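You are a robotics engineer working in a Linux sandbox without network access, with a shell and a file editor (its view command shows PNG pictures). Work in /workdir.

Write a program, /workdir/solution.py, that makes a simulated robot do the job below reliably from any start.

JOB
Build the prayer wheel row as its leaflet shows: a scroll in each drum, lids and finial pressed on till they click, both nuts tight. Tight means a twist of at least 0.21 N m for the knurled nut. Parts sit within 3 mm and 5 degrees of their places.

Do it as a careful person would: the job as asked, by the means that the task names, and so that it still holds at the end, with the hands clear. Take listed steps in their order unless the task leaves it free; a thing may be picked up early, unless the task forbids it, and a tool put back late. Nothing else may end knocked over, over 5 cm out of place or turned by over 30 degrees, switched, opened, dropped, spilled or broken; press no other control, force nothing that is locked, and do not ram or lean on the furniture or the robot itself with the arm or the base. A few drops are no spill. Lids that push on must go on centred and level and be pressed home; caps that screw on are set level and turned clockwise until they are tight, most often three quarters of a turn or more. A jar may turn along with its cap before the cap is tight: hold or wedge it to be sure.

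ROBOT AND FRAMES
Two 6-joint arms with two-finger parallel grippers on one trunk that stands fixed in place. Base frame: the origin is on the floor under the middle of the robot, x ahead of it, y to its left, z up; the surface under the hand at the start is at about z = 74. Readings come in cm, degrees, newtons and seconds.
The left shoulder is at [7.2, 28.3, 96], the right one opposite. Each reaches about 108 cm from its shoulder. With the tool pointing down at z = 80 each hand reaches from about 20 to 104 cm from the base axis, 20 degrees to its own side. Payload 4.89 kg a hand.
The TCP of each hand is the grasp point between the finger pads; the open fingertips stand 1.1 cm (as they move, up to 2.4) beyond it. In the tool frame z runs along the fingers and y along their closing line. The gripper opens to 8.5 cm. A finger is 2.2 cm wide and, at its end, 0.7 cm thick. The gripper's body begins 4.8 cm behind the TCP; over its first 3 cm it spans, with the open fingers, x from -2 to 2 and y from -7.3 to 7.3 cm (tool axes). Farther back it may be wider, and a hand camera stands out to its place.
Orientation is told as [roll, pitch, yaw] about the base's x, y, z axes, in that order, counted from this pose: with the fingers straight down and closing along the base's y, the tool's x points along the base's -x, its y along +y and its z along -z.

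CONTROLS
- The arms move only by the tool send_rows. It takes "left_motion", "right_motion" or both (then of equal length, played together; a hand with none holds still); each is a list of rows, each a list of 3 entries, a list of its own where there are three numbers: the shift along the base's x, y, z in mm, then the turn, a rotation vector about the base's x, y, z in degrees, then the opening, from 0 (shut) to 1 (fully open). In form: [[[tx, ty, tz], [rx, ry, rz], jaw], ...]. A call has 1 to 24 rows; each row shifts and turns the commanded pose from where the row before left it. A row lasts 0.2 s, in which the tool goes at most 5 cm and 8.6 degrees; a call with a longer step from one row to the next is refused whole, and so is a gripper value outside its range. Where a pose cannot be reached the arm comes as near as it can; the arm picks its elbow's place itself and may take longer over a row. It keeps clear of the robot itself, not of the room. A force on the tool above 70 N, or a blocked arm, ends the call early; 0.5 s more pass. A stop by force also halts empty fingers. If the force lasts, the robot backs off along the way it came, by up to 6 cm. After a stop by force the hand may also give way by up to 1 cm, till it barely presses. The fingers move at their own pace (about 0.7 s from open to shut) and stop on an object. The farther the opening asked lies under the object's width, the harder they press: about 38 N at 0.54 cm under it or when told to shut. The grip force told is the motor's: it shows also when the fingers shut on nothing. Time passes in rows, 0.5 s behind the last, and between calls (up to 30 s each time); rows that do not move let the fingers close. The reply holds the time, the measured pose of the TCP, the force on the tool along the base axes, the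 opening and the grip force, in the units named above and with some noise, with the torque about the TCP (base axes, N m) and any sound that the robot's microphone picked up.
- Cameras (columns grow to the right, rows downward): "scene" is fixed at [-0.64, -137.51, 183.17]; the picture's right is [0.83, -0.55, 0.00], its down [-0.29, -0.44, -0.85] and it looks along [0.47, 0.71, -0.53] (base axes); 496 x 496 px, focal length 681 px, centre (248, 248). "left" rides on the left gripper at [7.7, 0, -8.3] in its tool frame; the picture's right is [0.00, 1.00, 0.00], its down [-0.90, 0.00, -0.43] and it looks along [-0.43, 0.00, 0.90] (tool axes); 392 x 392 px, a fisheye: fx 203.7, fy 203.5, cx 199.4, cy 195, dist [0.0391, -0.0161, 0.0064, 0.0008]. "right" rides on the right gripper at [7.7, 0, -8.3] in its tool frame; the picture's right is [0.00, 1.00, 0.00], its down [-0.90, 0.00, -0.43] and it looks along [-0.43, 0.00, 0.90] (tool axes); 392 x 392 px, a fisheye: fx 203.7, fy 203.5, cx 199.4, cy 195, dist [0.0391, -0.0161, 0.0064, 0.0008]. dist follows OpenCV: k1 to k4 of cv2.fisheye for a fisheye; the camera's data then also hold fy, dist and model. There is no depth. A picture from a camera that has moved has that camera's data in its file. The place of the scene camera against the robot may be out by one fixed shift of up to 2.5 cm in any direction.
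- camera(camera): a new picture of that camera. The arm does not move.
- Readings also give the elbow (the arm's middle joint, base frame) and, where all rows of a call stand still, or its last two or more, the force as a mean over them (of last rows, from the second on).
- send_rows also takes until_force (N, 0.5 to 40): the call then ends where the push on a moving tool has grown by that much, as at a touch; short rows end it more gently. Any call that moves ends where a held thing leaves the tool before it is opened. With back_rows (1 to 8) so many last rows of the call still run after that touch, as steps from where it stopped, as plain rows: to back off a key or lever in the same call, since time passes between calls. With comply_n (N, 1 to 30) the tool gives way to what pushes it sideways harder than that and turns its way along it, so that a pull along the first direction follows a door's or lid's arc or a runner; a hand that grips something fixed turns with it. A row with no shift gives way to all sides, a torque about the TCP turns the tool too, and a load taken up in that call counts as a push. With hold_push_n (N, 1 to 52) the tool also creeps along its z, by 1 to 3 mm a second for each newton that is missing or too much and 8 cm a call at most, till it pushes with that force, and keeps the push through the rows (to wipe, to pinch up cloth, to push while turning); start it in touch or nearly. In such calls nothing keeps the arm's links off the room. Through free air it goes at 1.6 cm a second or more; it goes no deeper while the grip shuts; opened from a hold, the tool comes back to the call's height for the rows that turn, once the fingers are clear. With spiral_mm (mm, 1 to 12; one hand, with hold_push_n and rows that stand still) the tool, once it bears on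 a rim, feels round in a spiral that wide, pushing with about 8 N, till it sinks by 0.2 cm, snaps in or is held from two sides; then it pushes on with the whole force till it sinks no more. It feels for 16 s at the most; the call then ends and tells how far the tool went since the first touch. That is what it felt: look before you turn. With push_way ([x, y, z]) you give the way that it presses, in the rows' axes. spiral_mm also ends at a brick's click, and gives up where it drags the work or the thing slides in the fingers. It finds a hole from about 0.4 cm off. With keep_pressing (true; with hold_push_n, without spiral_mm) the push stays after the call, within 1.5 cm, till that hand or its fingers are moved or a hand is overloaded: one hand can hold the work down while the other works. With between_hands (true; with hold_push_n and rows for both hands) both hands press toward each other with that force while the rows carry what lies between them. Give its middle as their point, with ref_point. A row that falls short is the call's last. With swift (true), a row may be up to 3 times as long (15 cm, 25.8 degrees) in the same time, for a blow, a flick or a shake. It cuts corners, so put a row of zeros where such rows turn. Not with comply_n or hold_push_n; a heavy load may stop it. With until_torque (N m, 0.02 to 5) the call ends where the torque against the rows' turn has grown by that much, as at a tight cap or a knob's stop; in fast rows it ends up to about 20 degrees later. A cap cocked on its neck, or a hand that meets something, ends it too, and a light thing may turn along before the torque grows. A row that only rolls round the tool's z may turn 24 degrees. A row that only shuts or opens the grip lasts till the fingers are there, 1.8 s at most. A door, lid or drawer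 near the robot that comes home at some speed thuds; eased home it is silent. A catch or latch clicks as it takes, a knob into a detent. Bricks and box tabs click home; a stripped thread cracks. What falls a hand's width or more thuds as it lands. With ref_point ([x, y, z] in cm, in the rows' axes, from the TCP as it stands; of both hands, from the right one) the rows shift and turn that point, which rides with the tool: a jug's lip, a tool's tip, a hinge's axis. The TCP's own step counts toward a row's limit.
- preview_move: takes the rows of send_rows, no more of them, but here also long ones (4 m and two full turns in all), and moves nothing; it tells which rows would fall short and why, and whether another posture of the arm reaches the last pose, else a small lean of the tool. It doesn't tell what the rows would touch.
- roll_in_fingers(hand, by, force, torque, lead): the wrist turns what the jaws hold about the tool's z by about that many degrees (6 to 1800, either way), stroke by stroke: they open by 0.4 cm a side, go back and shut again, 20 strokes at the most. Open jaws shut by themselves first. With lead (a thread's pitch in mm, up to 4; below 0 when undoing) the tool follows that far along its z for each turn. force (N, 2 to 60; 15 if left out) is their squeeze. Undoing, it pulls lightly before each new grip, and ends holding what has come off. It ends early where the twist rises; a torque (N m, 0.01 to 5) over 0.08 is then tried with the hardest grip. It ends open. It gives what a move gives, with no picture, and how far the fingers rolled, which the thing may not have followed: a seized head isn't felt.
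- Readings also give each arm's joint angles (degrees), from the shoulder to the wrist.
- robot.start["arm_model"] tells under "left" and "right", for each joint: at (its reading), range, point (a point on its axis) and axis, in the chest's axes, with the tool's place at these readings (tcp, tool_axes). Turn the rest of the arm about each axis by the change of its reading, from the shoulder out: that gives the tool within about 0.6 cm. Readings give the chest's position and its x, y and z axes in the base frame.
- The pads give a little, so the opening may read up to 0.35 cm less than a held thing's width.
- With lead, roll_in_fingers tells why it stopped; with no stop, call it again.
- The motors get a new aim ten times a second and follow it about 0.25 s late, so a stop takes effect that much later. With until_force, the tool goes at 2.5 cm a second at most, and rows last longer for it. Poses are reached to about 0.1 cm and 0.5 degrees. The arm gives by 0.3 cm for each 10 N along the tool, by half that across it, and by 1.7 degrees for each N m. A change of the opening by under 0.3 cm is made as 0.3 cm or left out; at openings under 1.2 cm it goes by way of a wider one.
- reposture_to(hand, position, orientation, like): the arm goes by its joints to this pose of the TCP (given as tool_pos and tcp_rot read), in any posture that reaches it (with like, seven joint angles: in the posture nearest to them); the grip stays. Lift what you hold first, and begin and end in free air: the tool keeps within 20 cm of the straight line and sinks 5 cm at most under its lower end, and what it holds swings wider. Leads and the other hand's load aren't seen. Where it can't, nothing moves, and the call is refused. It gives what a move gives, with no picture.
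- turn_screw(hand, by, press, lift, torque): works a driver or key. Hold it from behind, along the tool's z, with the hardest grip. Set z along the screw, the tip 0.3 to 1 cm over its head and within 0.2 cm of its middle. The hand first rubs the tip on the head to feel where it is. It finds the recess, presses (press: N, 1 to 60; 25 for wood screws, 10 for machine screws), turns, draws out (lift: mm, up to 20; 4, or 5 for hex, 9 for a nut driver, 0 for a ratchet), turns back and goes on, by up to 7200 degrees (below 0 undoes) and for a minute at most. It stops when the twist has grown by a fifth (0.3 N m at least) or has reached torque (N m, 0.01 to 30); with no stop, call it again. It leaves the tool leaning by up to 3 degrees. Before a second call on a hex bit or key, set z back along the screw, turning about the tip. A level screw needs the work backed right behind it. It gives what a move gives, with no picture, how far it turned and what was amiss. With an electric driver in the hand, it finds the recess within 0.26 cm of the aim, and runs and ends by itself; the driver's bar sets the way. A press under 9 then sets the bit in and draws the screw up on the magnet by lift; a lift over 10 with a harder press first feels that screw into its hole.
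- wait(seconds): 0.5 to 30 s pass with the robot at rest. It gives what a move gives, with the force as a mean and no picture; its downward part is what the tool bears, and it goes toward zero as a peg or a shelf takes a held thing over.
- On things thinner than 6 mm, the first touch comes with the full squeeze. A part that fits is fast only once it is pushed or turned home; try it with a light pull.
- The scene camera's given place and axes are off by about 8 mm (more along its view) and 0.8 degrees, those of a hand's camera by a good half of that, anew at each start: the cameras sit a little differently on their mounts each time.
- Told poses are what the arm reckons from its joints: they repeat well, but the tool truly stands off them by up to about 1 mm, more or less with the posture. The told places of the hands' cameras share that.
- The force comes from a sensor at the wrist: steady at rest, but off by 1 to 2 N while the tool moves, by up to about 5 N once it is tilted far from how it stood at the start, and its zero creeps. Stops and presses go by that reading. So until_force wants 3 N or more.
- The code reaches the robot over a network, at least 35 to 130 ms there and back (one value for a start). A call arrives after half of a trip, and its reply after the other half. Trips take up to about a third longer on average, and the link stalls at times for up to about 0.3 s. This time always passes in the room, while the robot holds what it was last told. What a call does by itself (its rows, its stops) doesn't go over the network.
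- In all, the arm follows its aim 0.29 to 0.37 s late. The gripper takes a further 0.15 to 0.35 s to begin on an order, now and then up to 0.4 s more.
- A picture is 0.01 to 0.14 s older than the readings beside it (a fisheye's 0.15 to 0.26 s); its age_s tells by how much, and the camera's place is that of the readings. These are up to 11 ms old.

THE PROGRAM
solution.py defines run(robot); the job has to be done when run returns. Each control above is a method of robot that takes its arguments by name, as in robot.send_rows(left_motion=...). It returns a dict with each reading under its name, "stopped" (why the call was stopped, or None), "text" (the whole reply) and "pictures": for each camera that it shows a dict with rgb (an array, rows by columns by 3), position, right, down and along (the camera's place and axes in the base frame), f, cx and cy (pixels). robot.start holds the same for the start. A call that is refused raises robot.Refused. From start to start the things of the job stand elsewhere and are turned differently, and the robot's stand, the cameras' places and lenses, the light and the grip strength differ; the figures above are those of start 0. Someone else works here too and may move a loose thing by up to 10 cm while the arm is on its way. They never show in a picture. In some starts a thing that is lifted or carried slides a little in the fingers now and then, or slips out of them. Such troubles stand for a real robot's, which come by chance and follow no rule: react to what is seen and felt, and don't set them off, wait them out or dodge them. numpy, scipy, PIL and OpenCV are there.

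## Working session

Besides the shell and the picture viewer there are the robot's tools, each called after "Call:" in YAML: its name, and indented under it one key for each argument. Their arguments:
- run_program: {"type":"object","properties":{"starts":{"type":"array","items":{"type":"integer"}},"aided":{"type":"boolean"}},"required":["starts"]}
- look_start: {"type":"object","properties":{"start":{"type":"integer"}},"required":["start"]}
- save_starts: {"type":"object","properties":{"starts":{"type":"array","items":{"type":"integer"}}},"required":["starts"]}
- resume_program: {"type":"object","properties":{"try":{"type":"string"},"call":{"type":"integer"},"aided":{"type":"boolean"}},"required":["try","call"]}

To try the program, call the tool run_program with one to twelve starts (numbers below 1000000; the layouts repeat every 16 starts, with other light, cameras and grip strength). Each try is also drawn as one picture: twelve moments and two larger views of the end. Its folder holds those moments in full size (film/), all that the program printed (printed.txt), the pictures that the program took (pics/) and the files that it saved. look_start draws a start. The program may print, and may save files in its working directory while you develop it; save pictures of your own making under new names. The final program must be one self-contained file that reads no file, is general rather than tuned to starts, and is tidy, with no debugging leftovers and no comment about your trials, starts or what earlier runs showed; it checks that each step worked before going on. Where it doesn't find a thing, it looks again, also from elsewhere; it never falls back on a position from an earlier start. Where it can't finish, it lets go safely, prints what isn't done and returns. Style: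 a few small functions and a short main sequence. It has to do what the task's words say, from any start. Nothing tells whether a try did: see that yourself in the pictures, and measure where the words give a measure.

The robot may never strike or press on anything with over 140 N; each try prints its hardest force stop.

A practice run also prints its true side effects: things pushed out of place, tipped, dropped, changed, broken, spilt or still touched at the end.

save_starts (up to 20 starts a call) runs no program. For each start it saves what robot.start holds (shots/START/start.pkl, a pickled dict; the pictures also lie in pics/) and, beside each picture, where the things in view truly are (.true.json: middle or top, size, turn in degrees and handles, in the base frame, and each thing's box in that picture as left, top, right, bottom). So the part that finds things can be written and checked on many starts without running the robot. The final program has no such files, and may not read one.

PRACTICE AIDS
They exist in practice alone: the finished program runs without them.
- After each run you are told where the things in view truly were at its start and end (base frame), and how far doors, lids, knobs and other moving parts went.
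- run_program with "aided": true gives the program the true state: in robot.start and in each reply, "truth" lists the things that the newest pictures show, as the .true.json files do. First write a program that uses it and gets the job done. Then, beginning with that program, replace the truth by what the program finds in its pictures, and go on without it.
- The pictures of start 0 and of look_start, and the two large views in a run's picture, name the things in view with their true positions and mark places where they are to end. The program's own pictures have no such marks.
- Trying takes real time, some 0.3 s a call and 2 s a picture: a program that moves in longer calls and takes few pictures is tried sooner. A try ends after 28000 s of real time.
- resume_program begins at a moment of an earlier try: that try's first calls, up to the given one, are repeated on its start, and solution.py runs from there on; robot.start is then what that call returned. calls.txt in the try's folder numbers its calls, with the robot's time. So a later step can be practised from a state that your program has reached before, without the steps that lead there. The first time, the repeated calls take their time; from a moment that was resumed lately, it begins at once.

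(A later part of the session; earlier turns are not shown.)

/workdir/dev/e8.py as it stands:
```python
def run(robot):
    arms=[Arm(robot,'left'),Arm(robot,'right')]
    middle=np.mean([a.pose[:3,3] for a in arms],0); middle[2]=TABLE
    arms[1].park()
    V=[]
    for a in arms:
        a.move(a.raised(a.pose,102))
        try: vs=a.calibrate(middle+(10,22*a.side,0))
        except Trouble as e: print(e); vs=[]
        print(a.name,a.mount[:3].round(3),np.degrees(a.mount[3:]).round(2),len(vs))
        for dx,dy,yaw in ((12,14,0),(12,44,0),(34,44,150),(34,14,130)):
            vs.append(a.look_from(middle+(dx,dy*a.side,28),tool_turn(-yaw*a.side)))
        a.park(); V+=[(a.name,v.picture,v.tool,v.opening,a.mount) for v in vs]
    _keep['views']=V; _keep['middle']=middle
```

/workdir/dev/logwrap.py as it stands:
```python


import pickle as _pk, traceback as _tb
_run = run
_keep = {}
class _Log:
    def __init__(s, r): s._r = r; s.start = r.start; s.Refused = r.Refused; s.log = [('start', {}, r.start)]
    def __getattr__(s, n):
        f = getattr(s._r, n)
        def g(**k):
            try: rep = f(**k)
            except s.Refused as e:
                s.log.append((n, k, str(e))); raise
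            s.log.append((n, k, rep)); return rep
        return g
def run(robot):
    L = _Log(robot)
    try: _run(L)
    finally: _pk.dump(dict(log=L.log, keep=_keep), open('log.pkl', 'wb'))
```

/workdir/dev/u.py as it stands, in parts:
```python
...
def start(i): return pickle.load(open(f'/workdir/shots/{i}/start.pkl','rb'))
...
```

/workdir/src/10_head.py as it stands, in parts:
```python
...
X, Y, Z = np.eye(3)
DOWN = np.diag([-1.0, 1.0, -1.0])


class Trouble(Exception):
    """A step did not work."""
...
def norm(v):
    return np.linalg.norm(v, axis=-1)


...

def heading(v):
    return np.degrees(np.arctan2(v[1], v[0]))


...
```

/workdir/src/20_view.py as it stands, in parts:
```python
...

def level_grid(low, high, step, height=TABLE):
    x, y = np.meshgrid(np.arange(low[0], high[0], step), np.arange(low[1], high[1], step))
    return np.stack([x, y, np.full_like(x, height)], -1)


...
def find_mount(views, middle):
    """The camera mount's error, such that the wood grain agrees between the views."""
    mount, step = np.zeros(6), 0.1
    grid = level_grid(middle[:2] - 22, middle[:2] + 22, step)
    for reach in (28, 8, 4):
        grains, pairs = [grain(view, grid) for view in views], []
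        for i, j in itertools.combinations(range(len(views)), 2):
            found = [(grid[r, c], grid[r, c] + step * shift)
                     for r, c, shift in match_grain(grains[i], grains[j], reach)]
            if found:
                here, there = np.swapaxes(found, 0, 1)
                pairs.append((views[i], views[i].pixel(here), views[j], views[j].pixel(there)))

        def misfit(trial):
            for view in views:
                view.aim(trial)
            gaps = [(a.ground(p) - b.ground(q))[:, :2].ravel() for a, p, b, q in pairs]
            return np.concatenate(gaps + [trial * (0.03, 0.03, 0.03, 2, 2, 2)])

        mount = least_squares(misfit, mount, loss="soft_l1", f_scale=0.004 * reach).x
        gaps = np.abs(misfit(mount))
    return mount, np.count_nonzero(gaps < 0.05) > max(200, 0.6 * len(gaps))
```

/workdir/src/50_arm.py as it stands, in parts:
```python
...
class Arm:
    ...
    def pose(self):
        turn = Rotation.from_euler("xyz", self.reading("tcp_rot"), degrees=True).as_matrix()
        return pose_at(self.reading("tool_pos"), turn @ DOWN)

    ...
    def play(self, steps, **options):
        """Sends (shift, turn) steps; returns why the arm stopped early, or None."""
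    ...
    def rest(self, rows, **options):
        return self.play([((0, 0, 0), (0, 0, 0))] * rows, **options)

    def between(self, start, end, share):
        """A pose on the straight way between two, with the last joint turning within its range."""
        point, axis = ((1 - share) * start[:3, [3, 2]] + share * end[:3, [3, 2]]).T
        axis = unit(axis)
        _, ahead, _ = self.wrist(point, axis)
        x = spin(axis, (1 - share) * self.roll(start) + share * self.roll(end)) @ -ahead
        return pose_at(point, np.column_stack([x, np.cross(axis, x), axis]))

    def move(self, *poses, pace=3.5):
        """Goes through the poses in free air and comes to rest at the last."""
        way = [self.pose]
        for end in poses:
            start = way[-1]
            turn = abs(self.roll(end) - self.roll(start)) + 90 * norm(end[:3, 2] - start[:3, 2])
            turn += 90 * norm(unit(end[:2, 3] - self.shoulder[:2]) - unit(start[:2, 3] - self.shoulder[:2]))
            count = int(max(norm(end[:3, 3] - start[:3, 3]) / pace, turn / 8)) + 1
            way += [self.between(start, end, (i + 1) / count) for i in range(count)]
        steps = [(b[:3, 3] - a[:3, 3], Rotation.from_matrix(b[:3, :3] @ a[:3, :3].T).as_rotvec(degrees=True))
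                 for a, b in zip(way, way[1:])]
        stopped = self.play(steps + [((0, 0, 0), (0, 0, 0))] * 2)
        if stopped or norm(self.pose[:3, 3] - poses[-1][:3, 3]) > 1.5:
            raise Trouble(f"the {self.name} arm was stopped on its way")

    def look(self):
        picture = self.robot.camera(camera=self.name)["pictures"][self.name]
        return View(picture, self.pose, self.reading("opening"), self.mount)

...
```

```bash
cd /workdir && cat dev/vis.py dev/g5.py dev/u.py dev/mont.py
```

```text
import numpy as np, cv2
from scipy.spatial.transform import Rotation as Rot
from scipy.optimize import least_squares
TABLE=74.0
UP=np.array([0,0,1.])
def unit(v):
    return v/(np.linalg.norm(v,axis=-1,keepdims=True)+1e-12)
def spin(axis,deg): return Rot.from_rotvec(np.asarray(axis,float)*deg,degrees=True).as_matrix()
class View:
    def __init__(s,picture,fix=np.zeros(6)):
        s.picture=picture; s.rgb=picture['rgb']
        axes=np.array([picture[k] for k in ('right','down','along')]).T
        s.eye=np.asarray(picture['position'])+axes@fix[:3]
        s.axes=axes@Rot.from_rotvec(fix[3:6]).as_matrix()
        s.f=np.array([picture['f'],picture['fy']]); s.c=np.array([picture['cx'],picture['cy']])
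    def bend(s,a): return np.polyval([*s.picture['dist'][::-1],1],a*a)
    def pixel(s,P):
        q=(P-s.eye)@s.axes; r=np.hypot(q[...,0],q[...,1])+1e-9; a=np.arctan2(r,q[...,2])
        return s.c+s.f*q[...,:2]*(a*s.bend(np.minimum(a,1.4))/r)[...,None]
    def ground(s,uv,z=TABLE):
        q=(uv-s.c)/s.f; r=np.linalg.norm(q,axis=-1,keepdims=True)+1e-9; a=r
        for _ in range(5): a=r/s.bend(a)
        d=np.concatenate([q/r*np.sin(a),np.cos(a)],-1)@s.axes.T
        return s.eye+d*(z-s.eye[2])/np.minimum(d[...,2:],-1e-3)
    def sample(s,img,uv):
        uv=uv.astype(np.float32); return cv2.remap(img,uv[...,0],uv[...,1],cv2.INTER_CUBIC)
def lathe_edges(profile,eye,hole=0):
    """visible edges (point,tangent) of solid of revolution about z, seen from eye"""
    prof=np.array(profile,float); a=np.linspace(0,2*np.pi,48,endpoint=False)
    ring=np.stack([np.cos(a),np.sin(a),0*a],1); P=[];T=[]
    for r,h in list(prof)+([(hole,prof[-1,1])] if hole else []):
        if r>0.2: P.append(ring*r+UP*h); T.append(np.cross(UP,ring))
    for (r0,h0),(r1,h1) in zip(prof,prof[1:]):
        if h1-h0<0.25: continue
        c=(r0+(r1-r0)/(h1-h0)*(eye[2]-h0))/(np.hypot(*eye[:2])+1e-6)
        if abs(c)>=1: continue
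        for b in np.arctan2(eye[1],eye[0])+np.array([1,-1])*np.arccos(c):
            e=np.array([np.cos(b),np.sin(b),0]); p,t=line_edges([(e*r0+UP*h0,e*r1+UP*h1)],0.2); P.append(p);T.append(t)
    P=np.vstack(P);T=np.vstack(T)
    ray=P[:,None]+unit(eye-P)[:,None]*np.arange(0.2,prof[-1,1]+3,0.2)[:,None]
    hidden=(np.hypot(ray[...,0],ray[...,1])<np.interp(ray[...,2],prof[:,1],prof[:,0],0,0)-0.02).any(1)
    return P,T,~hidden
def line_edges(lines,step=0.4,n=None):
    P=[];T=[]
    for a,b in np.array(lines,float):
        m=n or max(2,int(np.linalg.norm(b-a)/step)); t=(np.arange(m)[:,None]+0.5)/m
        P.append(a+t*(b-a)); T.append(np.tile(unit(b-a),(m,1)))
    return np.vstack(P),np.vstack(T)
def strength(view,uv,nrm,offs):
    if not hasattr(view,'lab'):
        lab=cv2.cvtColor(view.rgb.astype(np.float32)/255,cv2.COLOR_RGB2Lab); view.lab=cv2.GaussianBlur(lab,(0,0),0.7)
    g=uv[:,None]+nrm[:,None]*offs[:,None]
    return np.linalg.norm(view.sample(view.lab,g+0.5*nrm[:,None])-view.sample(view.lab,g-0.5*nrm[:,None]),axis=-1)
def fitdims(views,model,x0,prior,its=(3,2,1.5,1.2,1.2,1.2),verbose=True):
    """model(x,view)->P,T,vis (constant count)"""
    x=np.array(x0,float); x0=x.copy()
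    for reach in its:
        A=[];b=[];W=[]
        for v in views:
            P,T,vis=model(x,v); uv=v.pixel(P); t=unit(v.pixel(P+0.02*T)-uv); n=t[:,::-1]*[1,-1]
            vis=vis&(np.abs(uv-196).max(1)<190)&((uv[:,1]<228)|((np.abs(uv[:,0]-199)<65)&(uv[:,1]<335)))
            if not vis.any(): continue
            J=[]
            for k in range(len(x)):
                P2=model(x+1e-4*np.eye(len(x))[k],v)[0]
                if len(P2)!=len(P): P2=model(x-1e-4*np.eye(len(x))[k],v)[0]; J.append(-((v.pixel(P2)-uv)*n).sum(1)/1e-4)
                else: J.append(((v.pixel(P2)-uv)*n).sum(1)/1e-4)
            J=np.array(J).T; offs=np.linspace(-reach,reach,25); S=strength(v,uv,n,offs)
            k=S.argmax(1); ok=vis&(k>0)&(k<24); w=S.max(1); w=w/(w+4)
            A.append(J[ok]);b.append(offs[k][ok]);W.append(w[ok])
        A=np.vstack(A);b=np.concatenate(b);W=np.concatenate(W); d=np.zeros(len(x))
        for _ in range(6):
            w=W/(1+((A@d-b)/0.5)**2); Pm=np.diag(0.3/np.array(prior)**2)
            d=np.linalg.solve(A.T@(A*w[:,None])+Pm,A.T@(w*b)+Pm@(x0-x))
        x+=d
    if verbose: print(x.round(3),'n',len(b),'med',np.median(np.abs(A@d-b)).round(2))
    return x
def overlay(v,P,C,half,n=380,col=(0,255,255)):
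    d=unit(np.array(C)-v.eye); r=unit(np.cross(d,UP)); dn=np.cross(d,r)
    a=np.linspace(-half,half,n); G=np.array(C)+a[None,:,None]*r+a[:,None,None]*dn
    im=v.sample(v.rgb,v.pixel(G)).copy(); q=P-v.eye; q=q*(np.linalg.norm(np.array(C)-v.eye)/(q@d))[:,None]
    for u,w in zip(q@r,q@dn): cv2.circle(im,(int(round((u+half)/2/half*(n-1))),int(round((w+half)/2/half*(n-1)))),1,col,-1)
    return im
from g4 import *
np.set_printoptions(suppress=True,linewidth=150)
def rect(l,w,h): 
    c=[(l,w,h),(-l,w,h),(-l,-w,h),(l,-w,h)]; return [(c[i-1],c[i]) for i in range(4)]
def circ(c,r,n=16):
    a=np.linspace(0,2*np.pi,n,endpoint=False); ring=np.stack([np.cos(a),np.sin(a),0*a],1); return np.array(c)+r*ring,np.cross(UP,ring)
def rodl(c,r,h0,h1,eye):
    s=unit(np.cross(UP,eye-c))*r; return [(c+k*s+UP*h0,c+k*s+UP*h1) for k in (1,-1)]
def placed(f):
    def m(x,v):
        R=spin(UP,x[2]); O=np.array([x[0],x[1],TABLE]); P,T,vis=f(x[3:],(v.eye-O)@R); return P@R.T+O,T@R.T,vis
    return m
def base(d,eye):
    l,w,h,a,b,r,t1,t2=d; L=rect(l,w,h)
    P0,T0=line_edges(L,n=30); L=[]; P=[P0];T=[T0]
    for s,t in ((-b,t2),(-a,t1),(0,t1),(a,t1),(b,t2)):
        c=np.array([s,0,0]); L+=rodl(c,r,h+0.3,t-0.6,eye)
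        e=unit(eye-c-UP*t); u=unit(np.cross(UP,e)); w_=np.cross(e,u); an=np.radians([50,70,90,110,130])[:,None]
        P.append(c+UP*(t-r)+r*(np.cos(an)*u+np.sin(an)*w_)); T.append(-np.sin(an)*u+np.cos(an)*w_)
    p,t=line_edges(L,n=20); P=np.vstack(P+[p]);T=np.vstack(T+[t])
    return P,T,np.ones(len(P),bool)
def beam(d,eye):
    l,w,h,a,b,r=d; P,T=line_edges(rect(l,w,h),n=30); P=[P];T=[T]
    for s in (-b,-a,0,a,b):
        p,t=circ([s,0,h],r);P.append(p);T.append(t)
    p,t=line_edges([((-l,np.sign(eye[1])*w,0),(l,np.sign(eye[1])*w,0))],n=30)
    P=np.vstack(P+[p]);return P,np.vstack(T+[t]),np.ones(len(P),bool)
def roof(d,eye):
    l,w,h,l2,w2,h2,h3=d; s=np.sign(eye[1]); P,T=line_edges(rect(l,w,h)+rect(l2,w2,h2)+[((-l2,s*w2,h3),(l2,s*w2,h3))],n=24)
    vis=np.ones(len(P),bool); vis[-24:]=abs(eye[1])>4
    return P,T,vis
ims=[]
def run(name,V,f,x0,pr,half,zc,show):
    m=placed(f); print(name,end=' '); x=fitdims(V,m,x0,pr)
    for i in show:
        P,T,vis=m(x,V[i]); ims.append(overlay(V[i],P[vis],[x[0],x[1],TABLE+zc],half,n=500))
    return x
if __name__=='__main__':
    V=views('base')
    x=run('baseR',V[:8],base,[82.95,-2.1,90,14.8,4.2,2.6,7,12.8,.3,12.1,13.9],[1,1,2]+[.2]*8,17,6,[1,3,2])
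    run('baseL',V[8:],base,x,[1,1,2]+[.2]*8,17,6,[])
    for v in V: fitdims([v],placed(base),x,[1,1,2]+[.0001]*8)
    run('beam',views('beam')+views('roof')[:3],beam,[100.3,-30.7,-87,14.8,1.4,1.4,7,12.8,.35],[1,1,2]+[.2]*6,10,1,[0,1,2])
    run('roof',views('roof'),roof,[87.6,-30,-86,10.3,3.3,.3,6.9,.85,3.6,2.7],[1,1,2]+[.2]*7,11,2,[0,2,3])
    Image.fromarray(np.vstack([np.hstack(ims[i:i+3]) for i in range(0,9,3)])).save('/tmp/a.png')
import pickle,json,numpy as np,cv2
from PIL import Image
def start(i): return pickle.load(open(f'/workdir/shots/{i}/start.pkl','rb'))
def rays(p,uv):
    uv=np.asarray(uv,float).reshape(-1,2)
    x=(uv[:,0]-p['cx'])/p['f']; y=(uv[:,1]-p['cy'])/p.get('fy',p['f'])
    if p.get('model')=='fisheye':
        rd=np.hypot(x,y)+1e-12; th=rd.copy(); k=p['dist']
        for _ in range(8):
            t2=th*th; th=rd/(1+t2*(k[0]+t2*(k[1]+t2*(k[2]+t2*k[3]))))
        d=np.stack([np.sin(th)*x/rd,np.sin(th)*y/rd,np.cos(th)],1)
    else:
        d=np.stack([x,y,np.ones_like(x)],1); d/=np.linalg.norm(d,axis=1)[:,None]
    R=np.array([p['right'],p['down'],p['along']])
    return d@R
def onz(p,uv,z):
    d=rays(p,uv); o=np.array(p['position'])
    return o+d*((z-o[2])/d[:,2])[:,None]
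def proj(p,P):
    P=np.asarray(P,float); R=np.array([p['right'],p['down'],p['along']])
    c=(P-np.array(p['position']))@R.T
    if p.get('model')=='fisheye':
        r=np.hypot(c[...,0],c[...,1])+1e-12; th=np.arctan2(r,c[...,2]); k=p['dist']; t2=th*th
        s=th*(1+t2*(k[0]+t2*(k[1]+t2*(k[2]+t2*k[3]))))/r
    else: s=1/c[...,2]
    return np.stack([p['cx']+p['f']*s*c[...,0],p['cy']+p.get('fy',p['f'])*s*c[...,1]],-1)
def loadpic(path):
    p=json.load(open(path.replace('.png','.json'))); p['rgb']=np.array(Image.open(path).convert('RGB')); return p
import sys
from PIL import Image, ImageDraw
# mont.py out scale cols [crop l,t,r,b] files...
out=sys.argv[1]; sc=float(sys.argv[2]); cols=int(sys.argv[3]); fs=sys.argv[4:]
crop=None; rot=False
if fs[0]=='rot': rot=True; fs=fs[1:]
if ',' in fs[0]: crop=[int(v) for v in fs[0].split(',')]; fs=fs[1:]
ims=[]
for f in fs:
    im=Image.open(f).convert('RGB')
    if crop: im=im.crop(crop)
    if rot: im=im.rotate(180)
    im=im.resize((int(im.width*sc),int(im.height*sc)),Image.BICUBIC)
    ImageDraw.Draw(im).text((2,2),'/'.join(f.split('/')[-3::2]) if f.count('/')>1 else f,fill=(255,255,255))
    ims.append(im)
w=max(i.width for i in ims); h=max(i.height for i in ims)
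W=Image.new('RGB',(w*cols,h*((len(ims)+cols-1)//cols)))
for k,im in enumerate(ims): W.paste(im,((k%cols)*w,(k//cols)*h))
W.save(out)
```

Call:
run_program:
  starts: [0,1]

```text
start 0: the program crashed; ended at 42 s after 23 calls; force stops 0; side effects: none; picture: runs/011_start0/film.png
truly, at the start (base frame, cm): bearing collar middle [83.1, 22.3, 74.6], turned 90.0 degrees; copper drum middle [67.7, 10.0, 76.6], turned -173.0 degrees; prayer scroll middle [70.1, 0.2, 75.9], turned 171.0 degrees; bearing collar middle [57.3, 16.8, 74.6], turned 70.0 degrees; copper drum middle [56.5, 32.0, 76.6], turned -101.0 degrees; prayer scroll middle [87.9, 32.5, 75.9], turned -80.0 degrees; bearing collar middle [75.1, -15.4, 74.6], turned -49.0 degrees; copper drum middle [80.8, 37.0, 76.6], turned 82.0 degrees; prayer scroll middle [91.0, 41.5, 75.9], turned 57.0 degrees; turned post middle [111.9, -32.3, 78.5], turned 88.0 degrees; turned post middle [92.8, -19.1, 78.5], turned -159.0 degrees; top beam middle [55.1, -8.7, 75.1], turned 125.0 degrees; ridged roof middle [87.8, -37.3, 76.2], turned -76.0 degrees; drum lid middle [93.9, -11.9, 75.4], turned 76.0 degrees; drum lid middle [97.6, 30.1, 75.4], turned -1.0 degrees; drum lid middle [101.9, 21.8, 75.4], turned -168.0 degrees
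truly, at the end (base frame, cm): bearing collar middle [83.1, 22.3, 74.6], turned 90.0 degrees; copper drum middle [67.7, 10.0, 76.6], turned -173.0 degrees; prayer scroll middle [70.1, 0.2, 75.9], turned 171.0 degrees; bearing collar middle [57.3, 16.8, 74.6], turned 70.0 degrees; copper drum middle [56.5, 32.0, 76.6], turned -101.0 degrees; prayer scroll middle [87.9, 32.5, 75.9], turned -80.0 degrees; bearing collar middle [75.1, -15.4, 74.6], turned -49.0 degrees; copper drum middle [80.8, 37.0, 76.6], turned 82.0 degrees; prayer scroll middle [91.0, 41.5, 75.9], turned 57.0 degrees; turned post middle [111.9, -32.3, 78.5], turned 88.0 degrees; turned post middle [92.8, -19.1, 78.5], turned -159.0 degrees; top beam middle [55.1, -8.7, 75.1], turned 125.0 degrees; ridged roof middle [87.8, -37.3, 76.2], turned -76.0 degrees; drum lid middle [93.9, -11.9, 75.4], turned 76.0 degrees; drum lid middle [97.6, 30.1, 75.4], turned -1.0 degrees; drum lid middle [101.9, 21.8, 75.4], turned -168.0 degrees
left [-0.524  0.197  1.083] [-0.19  0.08  0.02] 6
Traceback (most recent call last):
  File "solution.py", line 335, in run
    try: _run(L)
         ~~~~^^^
  File "solution.py", line 316, in run
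    a.park(); V+=[(a.name,v.picture,v.tool,v.opening,a.mount) for v in vs]
    ~~~~~~^^
  File "solution.py", line 288, in park
    self.move(self.raised(self.pose, max(self.pose[2, 3], TABLE + 28)), home)
    ~~~~~~~~~^^^^^^^^^^^^^^^^^^^^^^^^^^^^^^^^^^^^^^^^^^^^^^^^^^^^^^^^^^^^^^^^
  File "solution.py", line 273, in move
    stopped = self.play(steps + [((0, 0, 0), (0, 0, 0))] * 2)
  File "solution.py", line 246, in play
    reply = self.robot.send_rows(**{f"{self.name}_motion": rows[first:first + 24]}, **options)
  File "solution.py", line 328, in g
    try: rep = f(**k)
               ~^^^^^
Refused: row 15 steps farther than a row can; nothing moved

start 1: the program crashed; ended at 43 s after 23 calls; force stops 0; side effects: none; picture: runs/011_start1/film.png
truly, at the start (base frame, cm): bearing collar middle [95.6, 7.9, 74.6], turned -105.0 degrees; copper drum middle [93.9, 23.0, 76.6], turned -116.0 degrees; prayer scroll middle [68.3, 38.4, 75.9], turned -170.0 degrees; bearing collar middle [69.6, -2.0, 74.6], turned 88.0 degrees; copper drum middle [58.5, 15.1, 76.6], turned 49.0 degrees; prayer scroll middle [111.2, 44.8, 75.9], turned 100.0 degrees; bearing collar middle [77.8, 29.0, 74.6], turned -3.0 degrees; copper drum middle [92.6, 44.1, 76.6], turned -102.0 degrees; prayer scroll middle [86.1, 28.7, 75.9], turned -153.0 degrees; turned post middle [86.1, -24.2, 78.5], turned -112.0 degrees; turned post middle [97.1, -4.4, 78.5], turned -26.0 degrees; top beam middle [64.6, -21.8, 75.1], turned -176.0 degrees; ridged roof middle [78.9, -43.1, 76.2], turned -145.0 degrees; drum lid middle [95.1, 32.1, 75.4], turned 70.0 degrees; drum lid middle [74.5, 60.0, 75.4], turned 80.0 degrees; drum lid middle [84.6, 62.6, 75.4], turned 54.0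 degrees
truly, at the end (base frame, cm): bearing collar middle [95.6, 7.9, 74.6], turned -105.0 degrees; copper drum middle [93.9, 23.0, 76.6], turned -116.0 degrees; prayer scroll middle [68.3, 38.4, 75.9], turned -170.0 degrees; bearing collar middle [69.6, -2.0, 74.6], turned 88.0 degrees; copper drum middle [58.5, 15.1, 76.6], turned 49.0 degrees; prayer scroll middle [111.2, 44.8, 75.9], turned 100.0 degrees; bearing collar middle [77.8, 29.0, 74.6], turned -3.0 degrees; copper drum middle [92.6, 44.1, 76.6], turned -102.0 degrees; prayer scroll middle [86.1, 28.7, 75.9], turned -153.0 degrees; turned post middle [86.1, -24.2, 78.5], turned -112.0 degrees; turned post middle [97.1, -4.4, 78.5], turned -26.0 degrees; top beam middle [64.6, -21.8, 75.1], turned -176.0 degrees; ridged roof middle [78.9, -43.1, 76.2], turned -145.0 degrees; drum lid middle [95.1, 32.1, 75.4], turned 70.0 degrees; drum lid middle [74.5, 60.0, 75.4], turned 80.0 degrees; drum lid middle [84.6, 62.6, 75.4], turned 54.0 degrees
left [-0.036  0.438  0.568] [ 0.24  0.23 -0.27] 6
Traceback (most recent call last):
  File "solution.py", line 335, in run
    try: _run(L)
         ~~~~^^^
  File "solution.py", line 316, in run
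    a.park(); V+=[(a.name,v.picture,v.tool,v.opening,a.mount) for v in vs]
    ~~~~~~^^
  File "solution.py", line 288, in park
    self.move(self.raised(self.pose, max(self.pose[2, 3], TABLE + 28)), home)
    ~~~~~~~~~^^^^^^^^^^^^^^^^^^^^^^^^^^^^^^^^^^^^^^^^^^^^^^^^^^^^^^^^^^^^^^^^
  File "solution.py", line 273, in move
    stopped = self.play(steps + [((0, 0, 0), (0, 0, 0))] * 2)
  File "solution.py", line 246, in play
    reply = self.robot.send_rows(**{f"{self.name}_motion": rows[first:first + 24]}, **options)
  File "solution.py", line 328, in g
    try: rep = f(**k)
               ~^^^^^
Refused: row 17 steps farther than a row can; nothing moved
```

```bash
cd /workdir && python - <<'E'
import re
s=open('src/50_arm.py').read()
a=s.index("    def move(self"); b=s.index("    def look(self)")
s=s[:a]+'''    def way(self, start, end, pace):
        """Poses from start to end, each a row away from the one before."""
        for count in itertools.count(int(norm(end[:3, 3] - start[:3, 3]) / pace) + 1):
            poses = [self.between(start, end, share) for share in np.linspace(0, 1, count + 1)]
            if max(norm(step(a, b)[1]) for a, b in zip(poses, poses[1:])) < 8.3:
                return poses[1:]

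    def move(self, *poses, pace=3.5):
        """Goes through the poses in free air and comes to rest at the last."""
        way = [self.pose]
        for end in poses:
            way += self.way(way[-1], end, pace)
        stopped = self.play([step(a, b) for a, b in zip(way, way[1:])] + [STILL] * 2)
        if stopped or norm(self.pose[:3, 3] - poses[-1][:3, 3]) > 1.5:
            raise Trouble(f"the {self.name} arm was stopped on its way")

'''+s[b:]
s=s.replace("[((0, 0, 0), (0, 0, 0))] * rows","[STILL] * rows")
open('src/50_arm.py','w').write(s)
s=open('src/10_head.py').read()
s=s.replace("DOWN = np.diag([-1.0, 1.0, -1.0])\n","DOWN = np.diag([-1.0, 1.0, -1.0])\nSTILL = ((0, 0, 0), (0, 0, 0))\n")
s=s.replace("def heading(v):",'''def step(start, end):
    """The shift and the rotation vector from one pose to another."""
    turn = Rotation.from_matrix(end[:3, :3] @ start[:3, :3].T)
    return end[:3, 3] - start[:3, 3], turn.as_rotvec(degrees=True)


def heading(v):''')
open('src/10_head.py','w').write(s)
s=open('src/20_view.py').read()
s=s.replace("mount, step = np.zeros(6), 0.1","mount, cell = np.zeros(6), 0.1").replace("middle[:2] + 22, step)","middle[:2] + 22, cell)").replace("grid[r, c] + step * shift","grid[r, c] + cell * shift").replace("def level_grid(low, high, step,","def level_grid(low, high, cell,").replace("high[0], step), np.arange(low[1], high[1], step))","high[0], cell), np.arange(low[1], high[1], cell))")
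open('src/20_view.py','w').write(s)
E
cat src/10_head.py src/20_view.py src/50_arm.py dev/e8.py dev/logwrap.py > solution.py; python -c "import solution"
```

```text
(no output)
```

Call:
run_program:
  starts: [0,1]

```text
start 0: the program ran to its end; ended at 87 s after 46 calls; force stops 0; side effects: none; picture: runs/012_start0/film.png
truly, at the start (base frame, cm): bearing collar middle [83.1, 22.3, 74.6], turned 90.0 degrees; copper drum middle [67.7, 10.0, 76.6], turned -173.0 degrees; prayer scroll middle [70.1, 0.2, 75.9], turned 171.0 degrees; bearing collar middle [57.3, 16.8, 74.6], turned 70.0 degrees; copper drum middle [56.5, 32.0, 76.6], turned -101.0 degrees; prayer scroll middle [87.9, 32.5, 75.9], turned -80.0 degrees; bearing collar middle [75.1, -15.4, 74.6], turned -49.0 degrees; copper drum middle [80.8, 37.0, 76.6], turned 82.0 degrees; prayer scroll middle [91.0, 41.5, 75.9], turned 57.0 degrees; turned post middle [111.9, -32.3, 78.5], turned 88.0 degrees; turned post middle [92.8, -19.1, 78.5], turned -159.0 degrees; top beam middle [55.1, -8.7, 75.1], turned 125.0 degrees; ridged roof middle [87.8, -37.3, 76.2], turned -76.0 degrees; drum lid middle [93.9, -11.9, 75.4], turned 76.0 degrees; drum lid middle [97.6, 30.1, 75.4], turned -1.0 degrees; drum lid middle [101.9, 21.8, 75.4], turned -168.0 degrees
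truly, at the end (base frame, cm): bearing collar middle [83.1, 22.3, 74.6], turned 90.0 degrees; copper drum middle [67.7, 10.0, 76.6], turned -173.0 degrees; prayer scroll middle [70.1, 0.2, 75.9], turned 171.0 degrees; bearing collar middle [57.3, 16.8, 74.6], turned 70.0 degrees; copper drum middle [56.5, 32.0, 76.6], turned -101.0 degrees; prayer scroll middle [87.9, 32.5, 75.9], turned -80.0 degrees; bearing collar middle [75.1, -15.4, 74.6], turned -49.0 degrees; copper drum middle [80.8, 37.0, 76.6], turned 82.0 degrees; prayer scroll middle [91.0, 41.5, 75.9], turned 57.0 degrees; turned post middle [111.9, -32.3, 78.5], turned 88.0 degrees; turned post middle [92.8, -19.1, 78.5], turned -159.0 degrees; top beam middle [55.1, -8.7, 75.1], turned 125.0 degrees; ridged roof middle [87.8, -37.3, 76.2], turned -76.0 degrees; drum lid middle [93.9, -11.9, 75.4], turned 76.0 degrees; drum lid middle [97.6, 30.1, 75.4], turned -1.0 degrees; drum lid middle [101.9, 21.8, 75.4], turned -168.0 degrees
left [-0.531  0.197  1.052] [-0.2   0.11  0.04] 6
right [ 0.261  0.031 -0.194] [ 0.08  0.26 -0.02] 6

start 1: the program ran to its end; ended at 89 s after 46 calls; force stops 0; side effects: none; picture: runs/012_start1/film.png
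truly, at the start (base frame, cm): bearing collar middle [95.6, 7.9, 74.6], turned -105.0 degrees; copper drum middle [93.9, 23.0, 76.6], turned -116.0 degrees; prayer scroll middle [68.3, 38.4, 75.9], turned -170.0 degrees; bearing collar middle [69.6, -2.0, 74.6], turned 88.0 degrees; copper drum middle [58.5, 15.1, 76.6], turned 49.0 degrees; prayer scroll middle [111.2, 44.8, 75.9], turned 100.0 degrees; bearing collar middle [77.8, 29.0, 74.6], turned -3.0 degrees; copper drum middle [92.6, 44.1, 76.6], turned -102.0 degrees; prayer scroll middle [86.1, 28.7, 75.9], turned -153.0 degrees; turned post middle [86.1, -24.2, 78.5], turned -112.0 degrees; turned post middle [97.1, -4.4, 78.5], turned -26.0 degrees; top beam middle [64.6, -21.8, 75.1], turned -176.0 degrees; ridged roof middle [78.9, -43.1, 76.2], turned -145.0 degrees; drum lid middle [95.1, 32.1, 75.4], turned 70.0 degrees; drum lid middle [74.5, 60.0, 75.4], turned 80.0 degrees; drum lid middle [84.6, 62.6, 75.4], turned 54.0 degrees
truly, at the end (base frame, cm): bearing collar middle [95.6, 7.9, 74.6], turned -105.0 degrees; copper drum middle [93.9, 23.0, 76.6], turned -116.0 degrees; prayer scroll middle [68.3, 38.4, 75.9], turned -170.0 degrees; bearing collar middle [69.6, -2.0, 74.6], turned 88.0 degrees; copper drum middle [58.5, 15.1, 76.6], turned 49.0 degrees; prayer scroll middle [111.2, 44.8, 75.9], turned 100.0 degrees; bearing collar middle [77.8, 29.0, 74.6], turned -3.0 degrees; copper drum middle [92.6, 44.1, 76.6], turned -102.0 degrees; prayer scroll middle [86.1, 28.7, 75.9], turned -153.0 degrees; turned post middle [86.1, -24.2, 78.5], turned -112.0 degrees; turned post middle [97.1, -4.4, 78.5], turned -26.0 degrees; top beam middle [64.6, -21.8, 75.1], turned -176.0 degrees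; ridged roof middle [78.9, -43.1, 76.2], turned -145.0 degrees; drum lid middle [95.1, 32.1, 75.4], turned 70.0 degrees; drum lid middle [74.5, 60.0, 75.4], turned 80.0 degrees; drum lid middle [84.6, 62.6, 75.4], turned 54.0 degrees
left [-0.032  0.438  0.564] [ 0.25  0.2  -0.23] 6
right [ 0.772 -0.456 -0.415] [ 0.04 -0.12 -0.38] 6
```

```bash
cd /workdir && ls runs/012_start0 runs/012_start0/pics | head -60; python dev/mont.py /tmp/a.png 0.9 5 runs/012_start0/pics/*[0-9]_left.png runs/012_start0/pics/*[0-9]_right.png
```

```text
runs/012_start0:
calls.txt
film
film.png
log.pkl
pics
printed.txt
solution.py

runs/012_start0/pics:
000_left.json
000_left.png
000_right.json
000_right.png
000_scene.json
000_scene.png
005_left.json
005_left.png
007_left.json
007_left.png
010_left.json
010_left.png
012_left.json
012_left.png
015_left.json
015_left.png
017_left.json
017_left.png
020_left.json
020_left.png
022_left.json
022_left.png
025_left.json
025_left.png
027_left.json
027_left.png
033_right.json
033_right.png
035_right.json
035_right.png
038_right.json
038_right.png
040_right.json
040_right.png
043_right.json
043_right.png
045_right.json
045_right.png
048_right.json
048_right.png
050_right.json
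050_right.png
053_right.json
053_right.png
055_right.json
055_right.png
```

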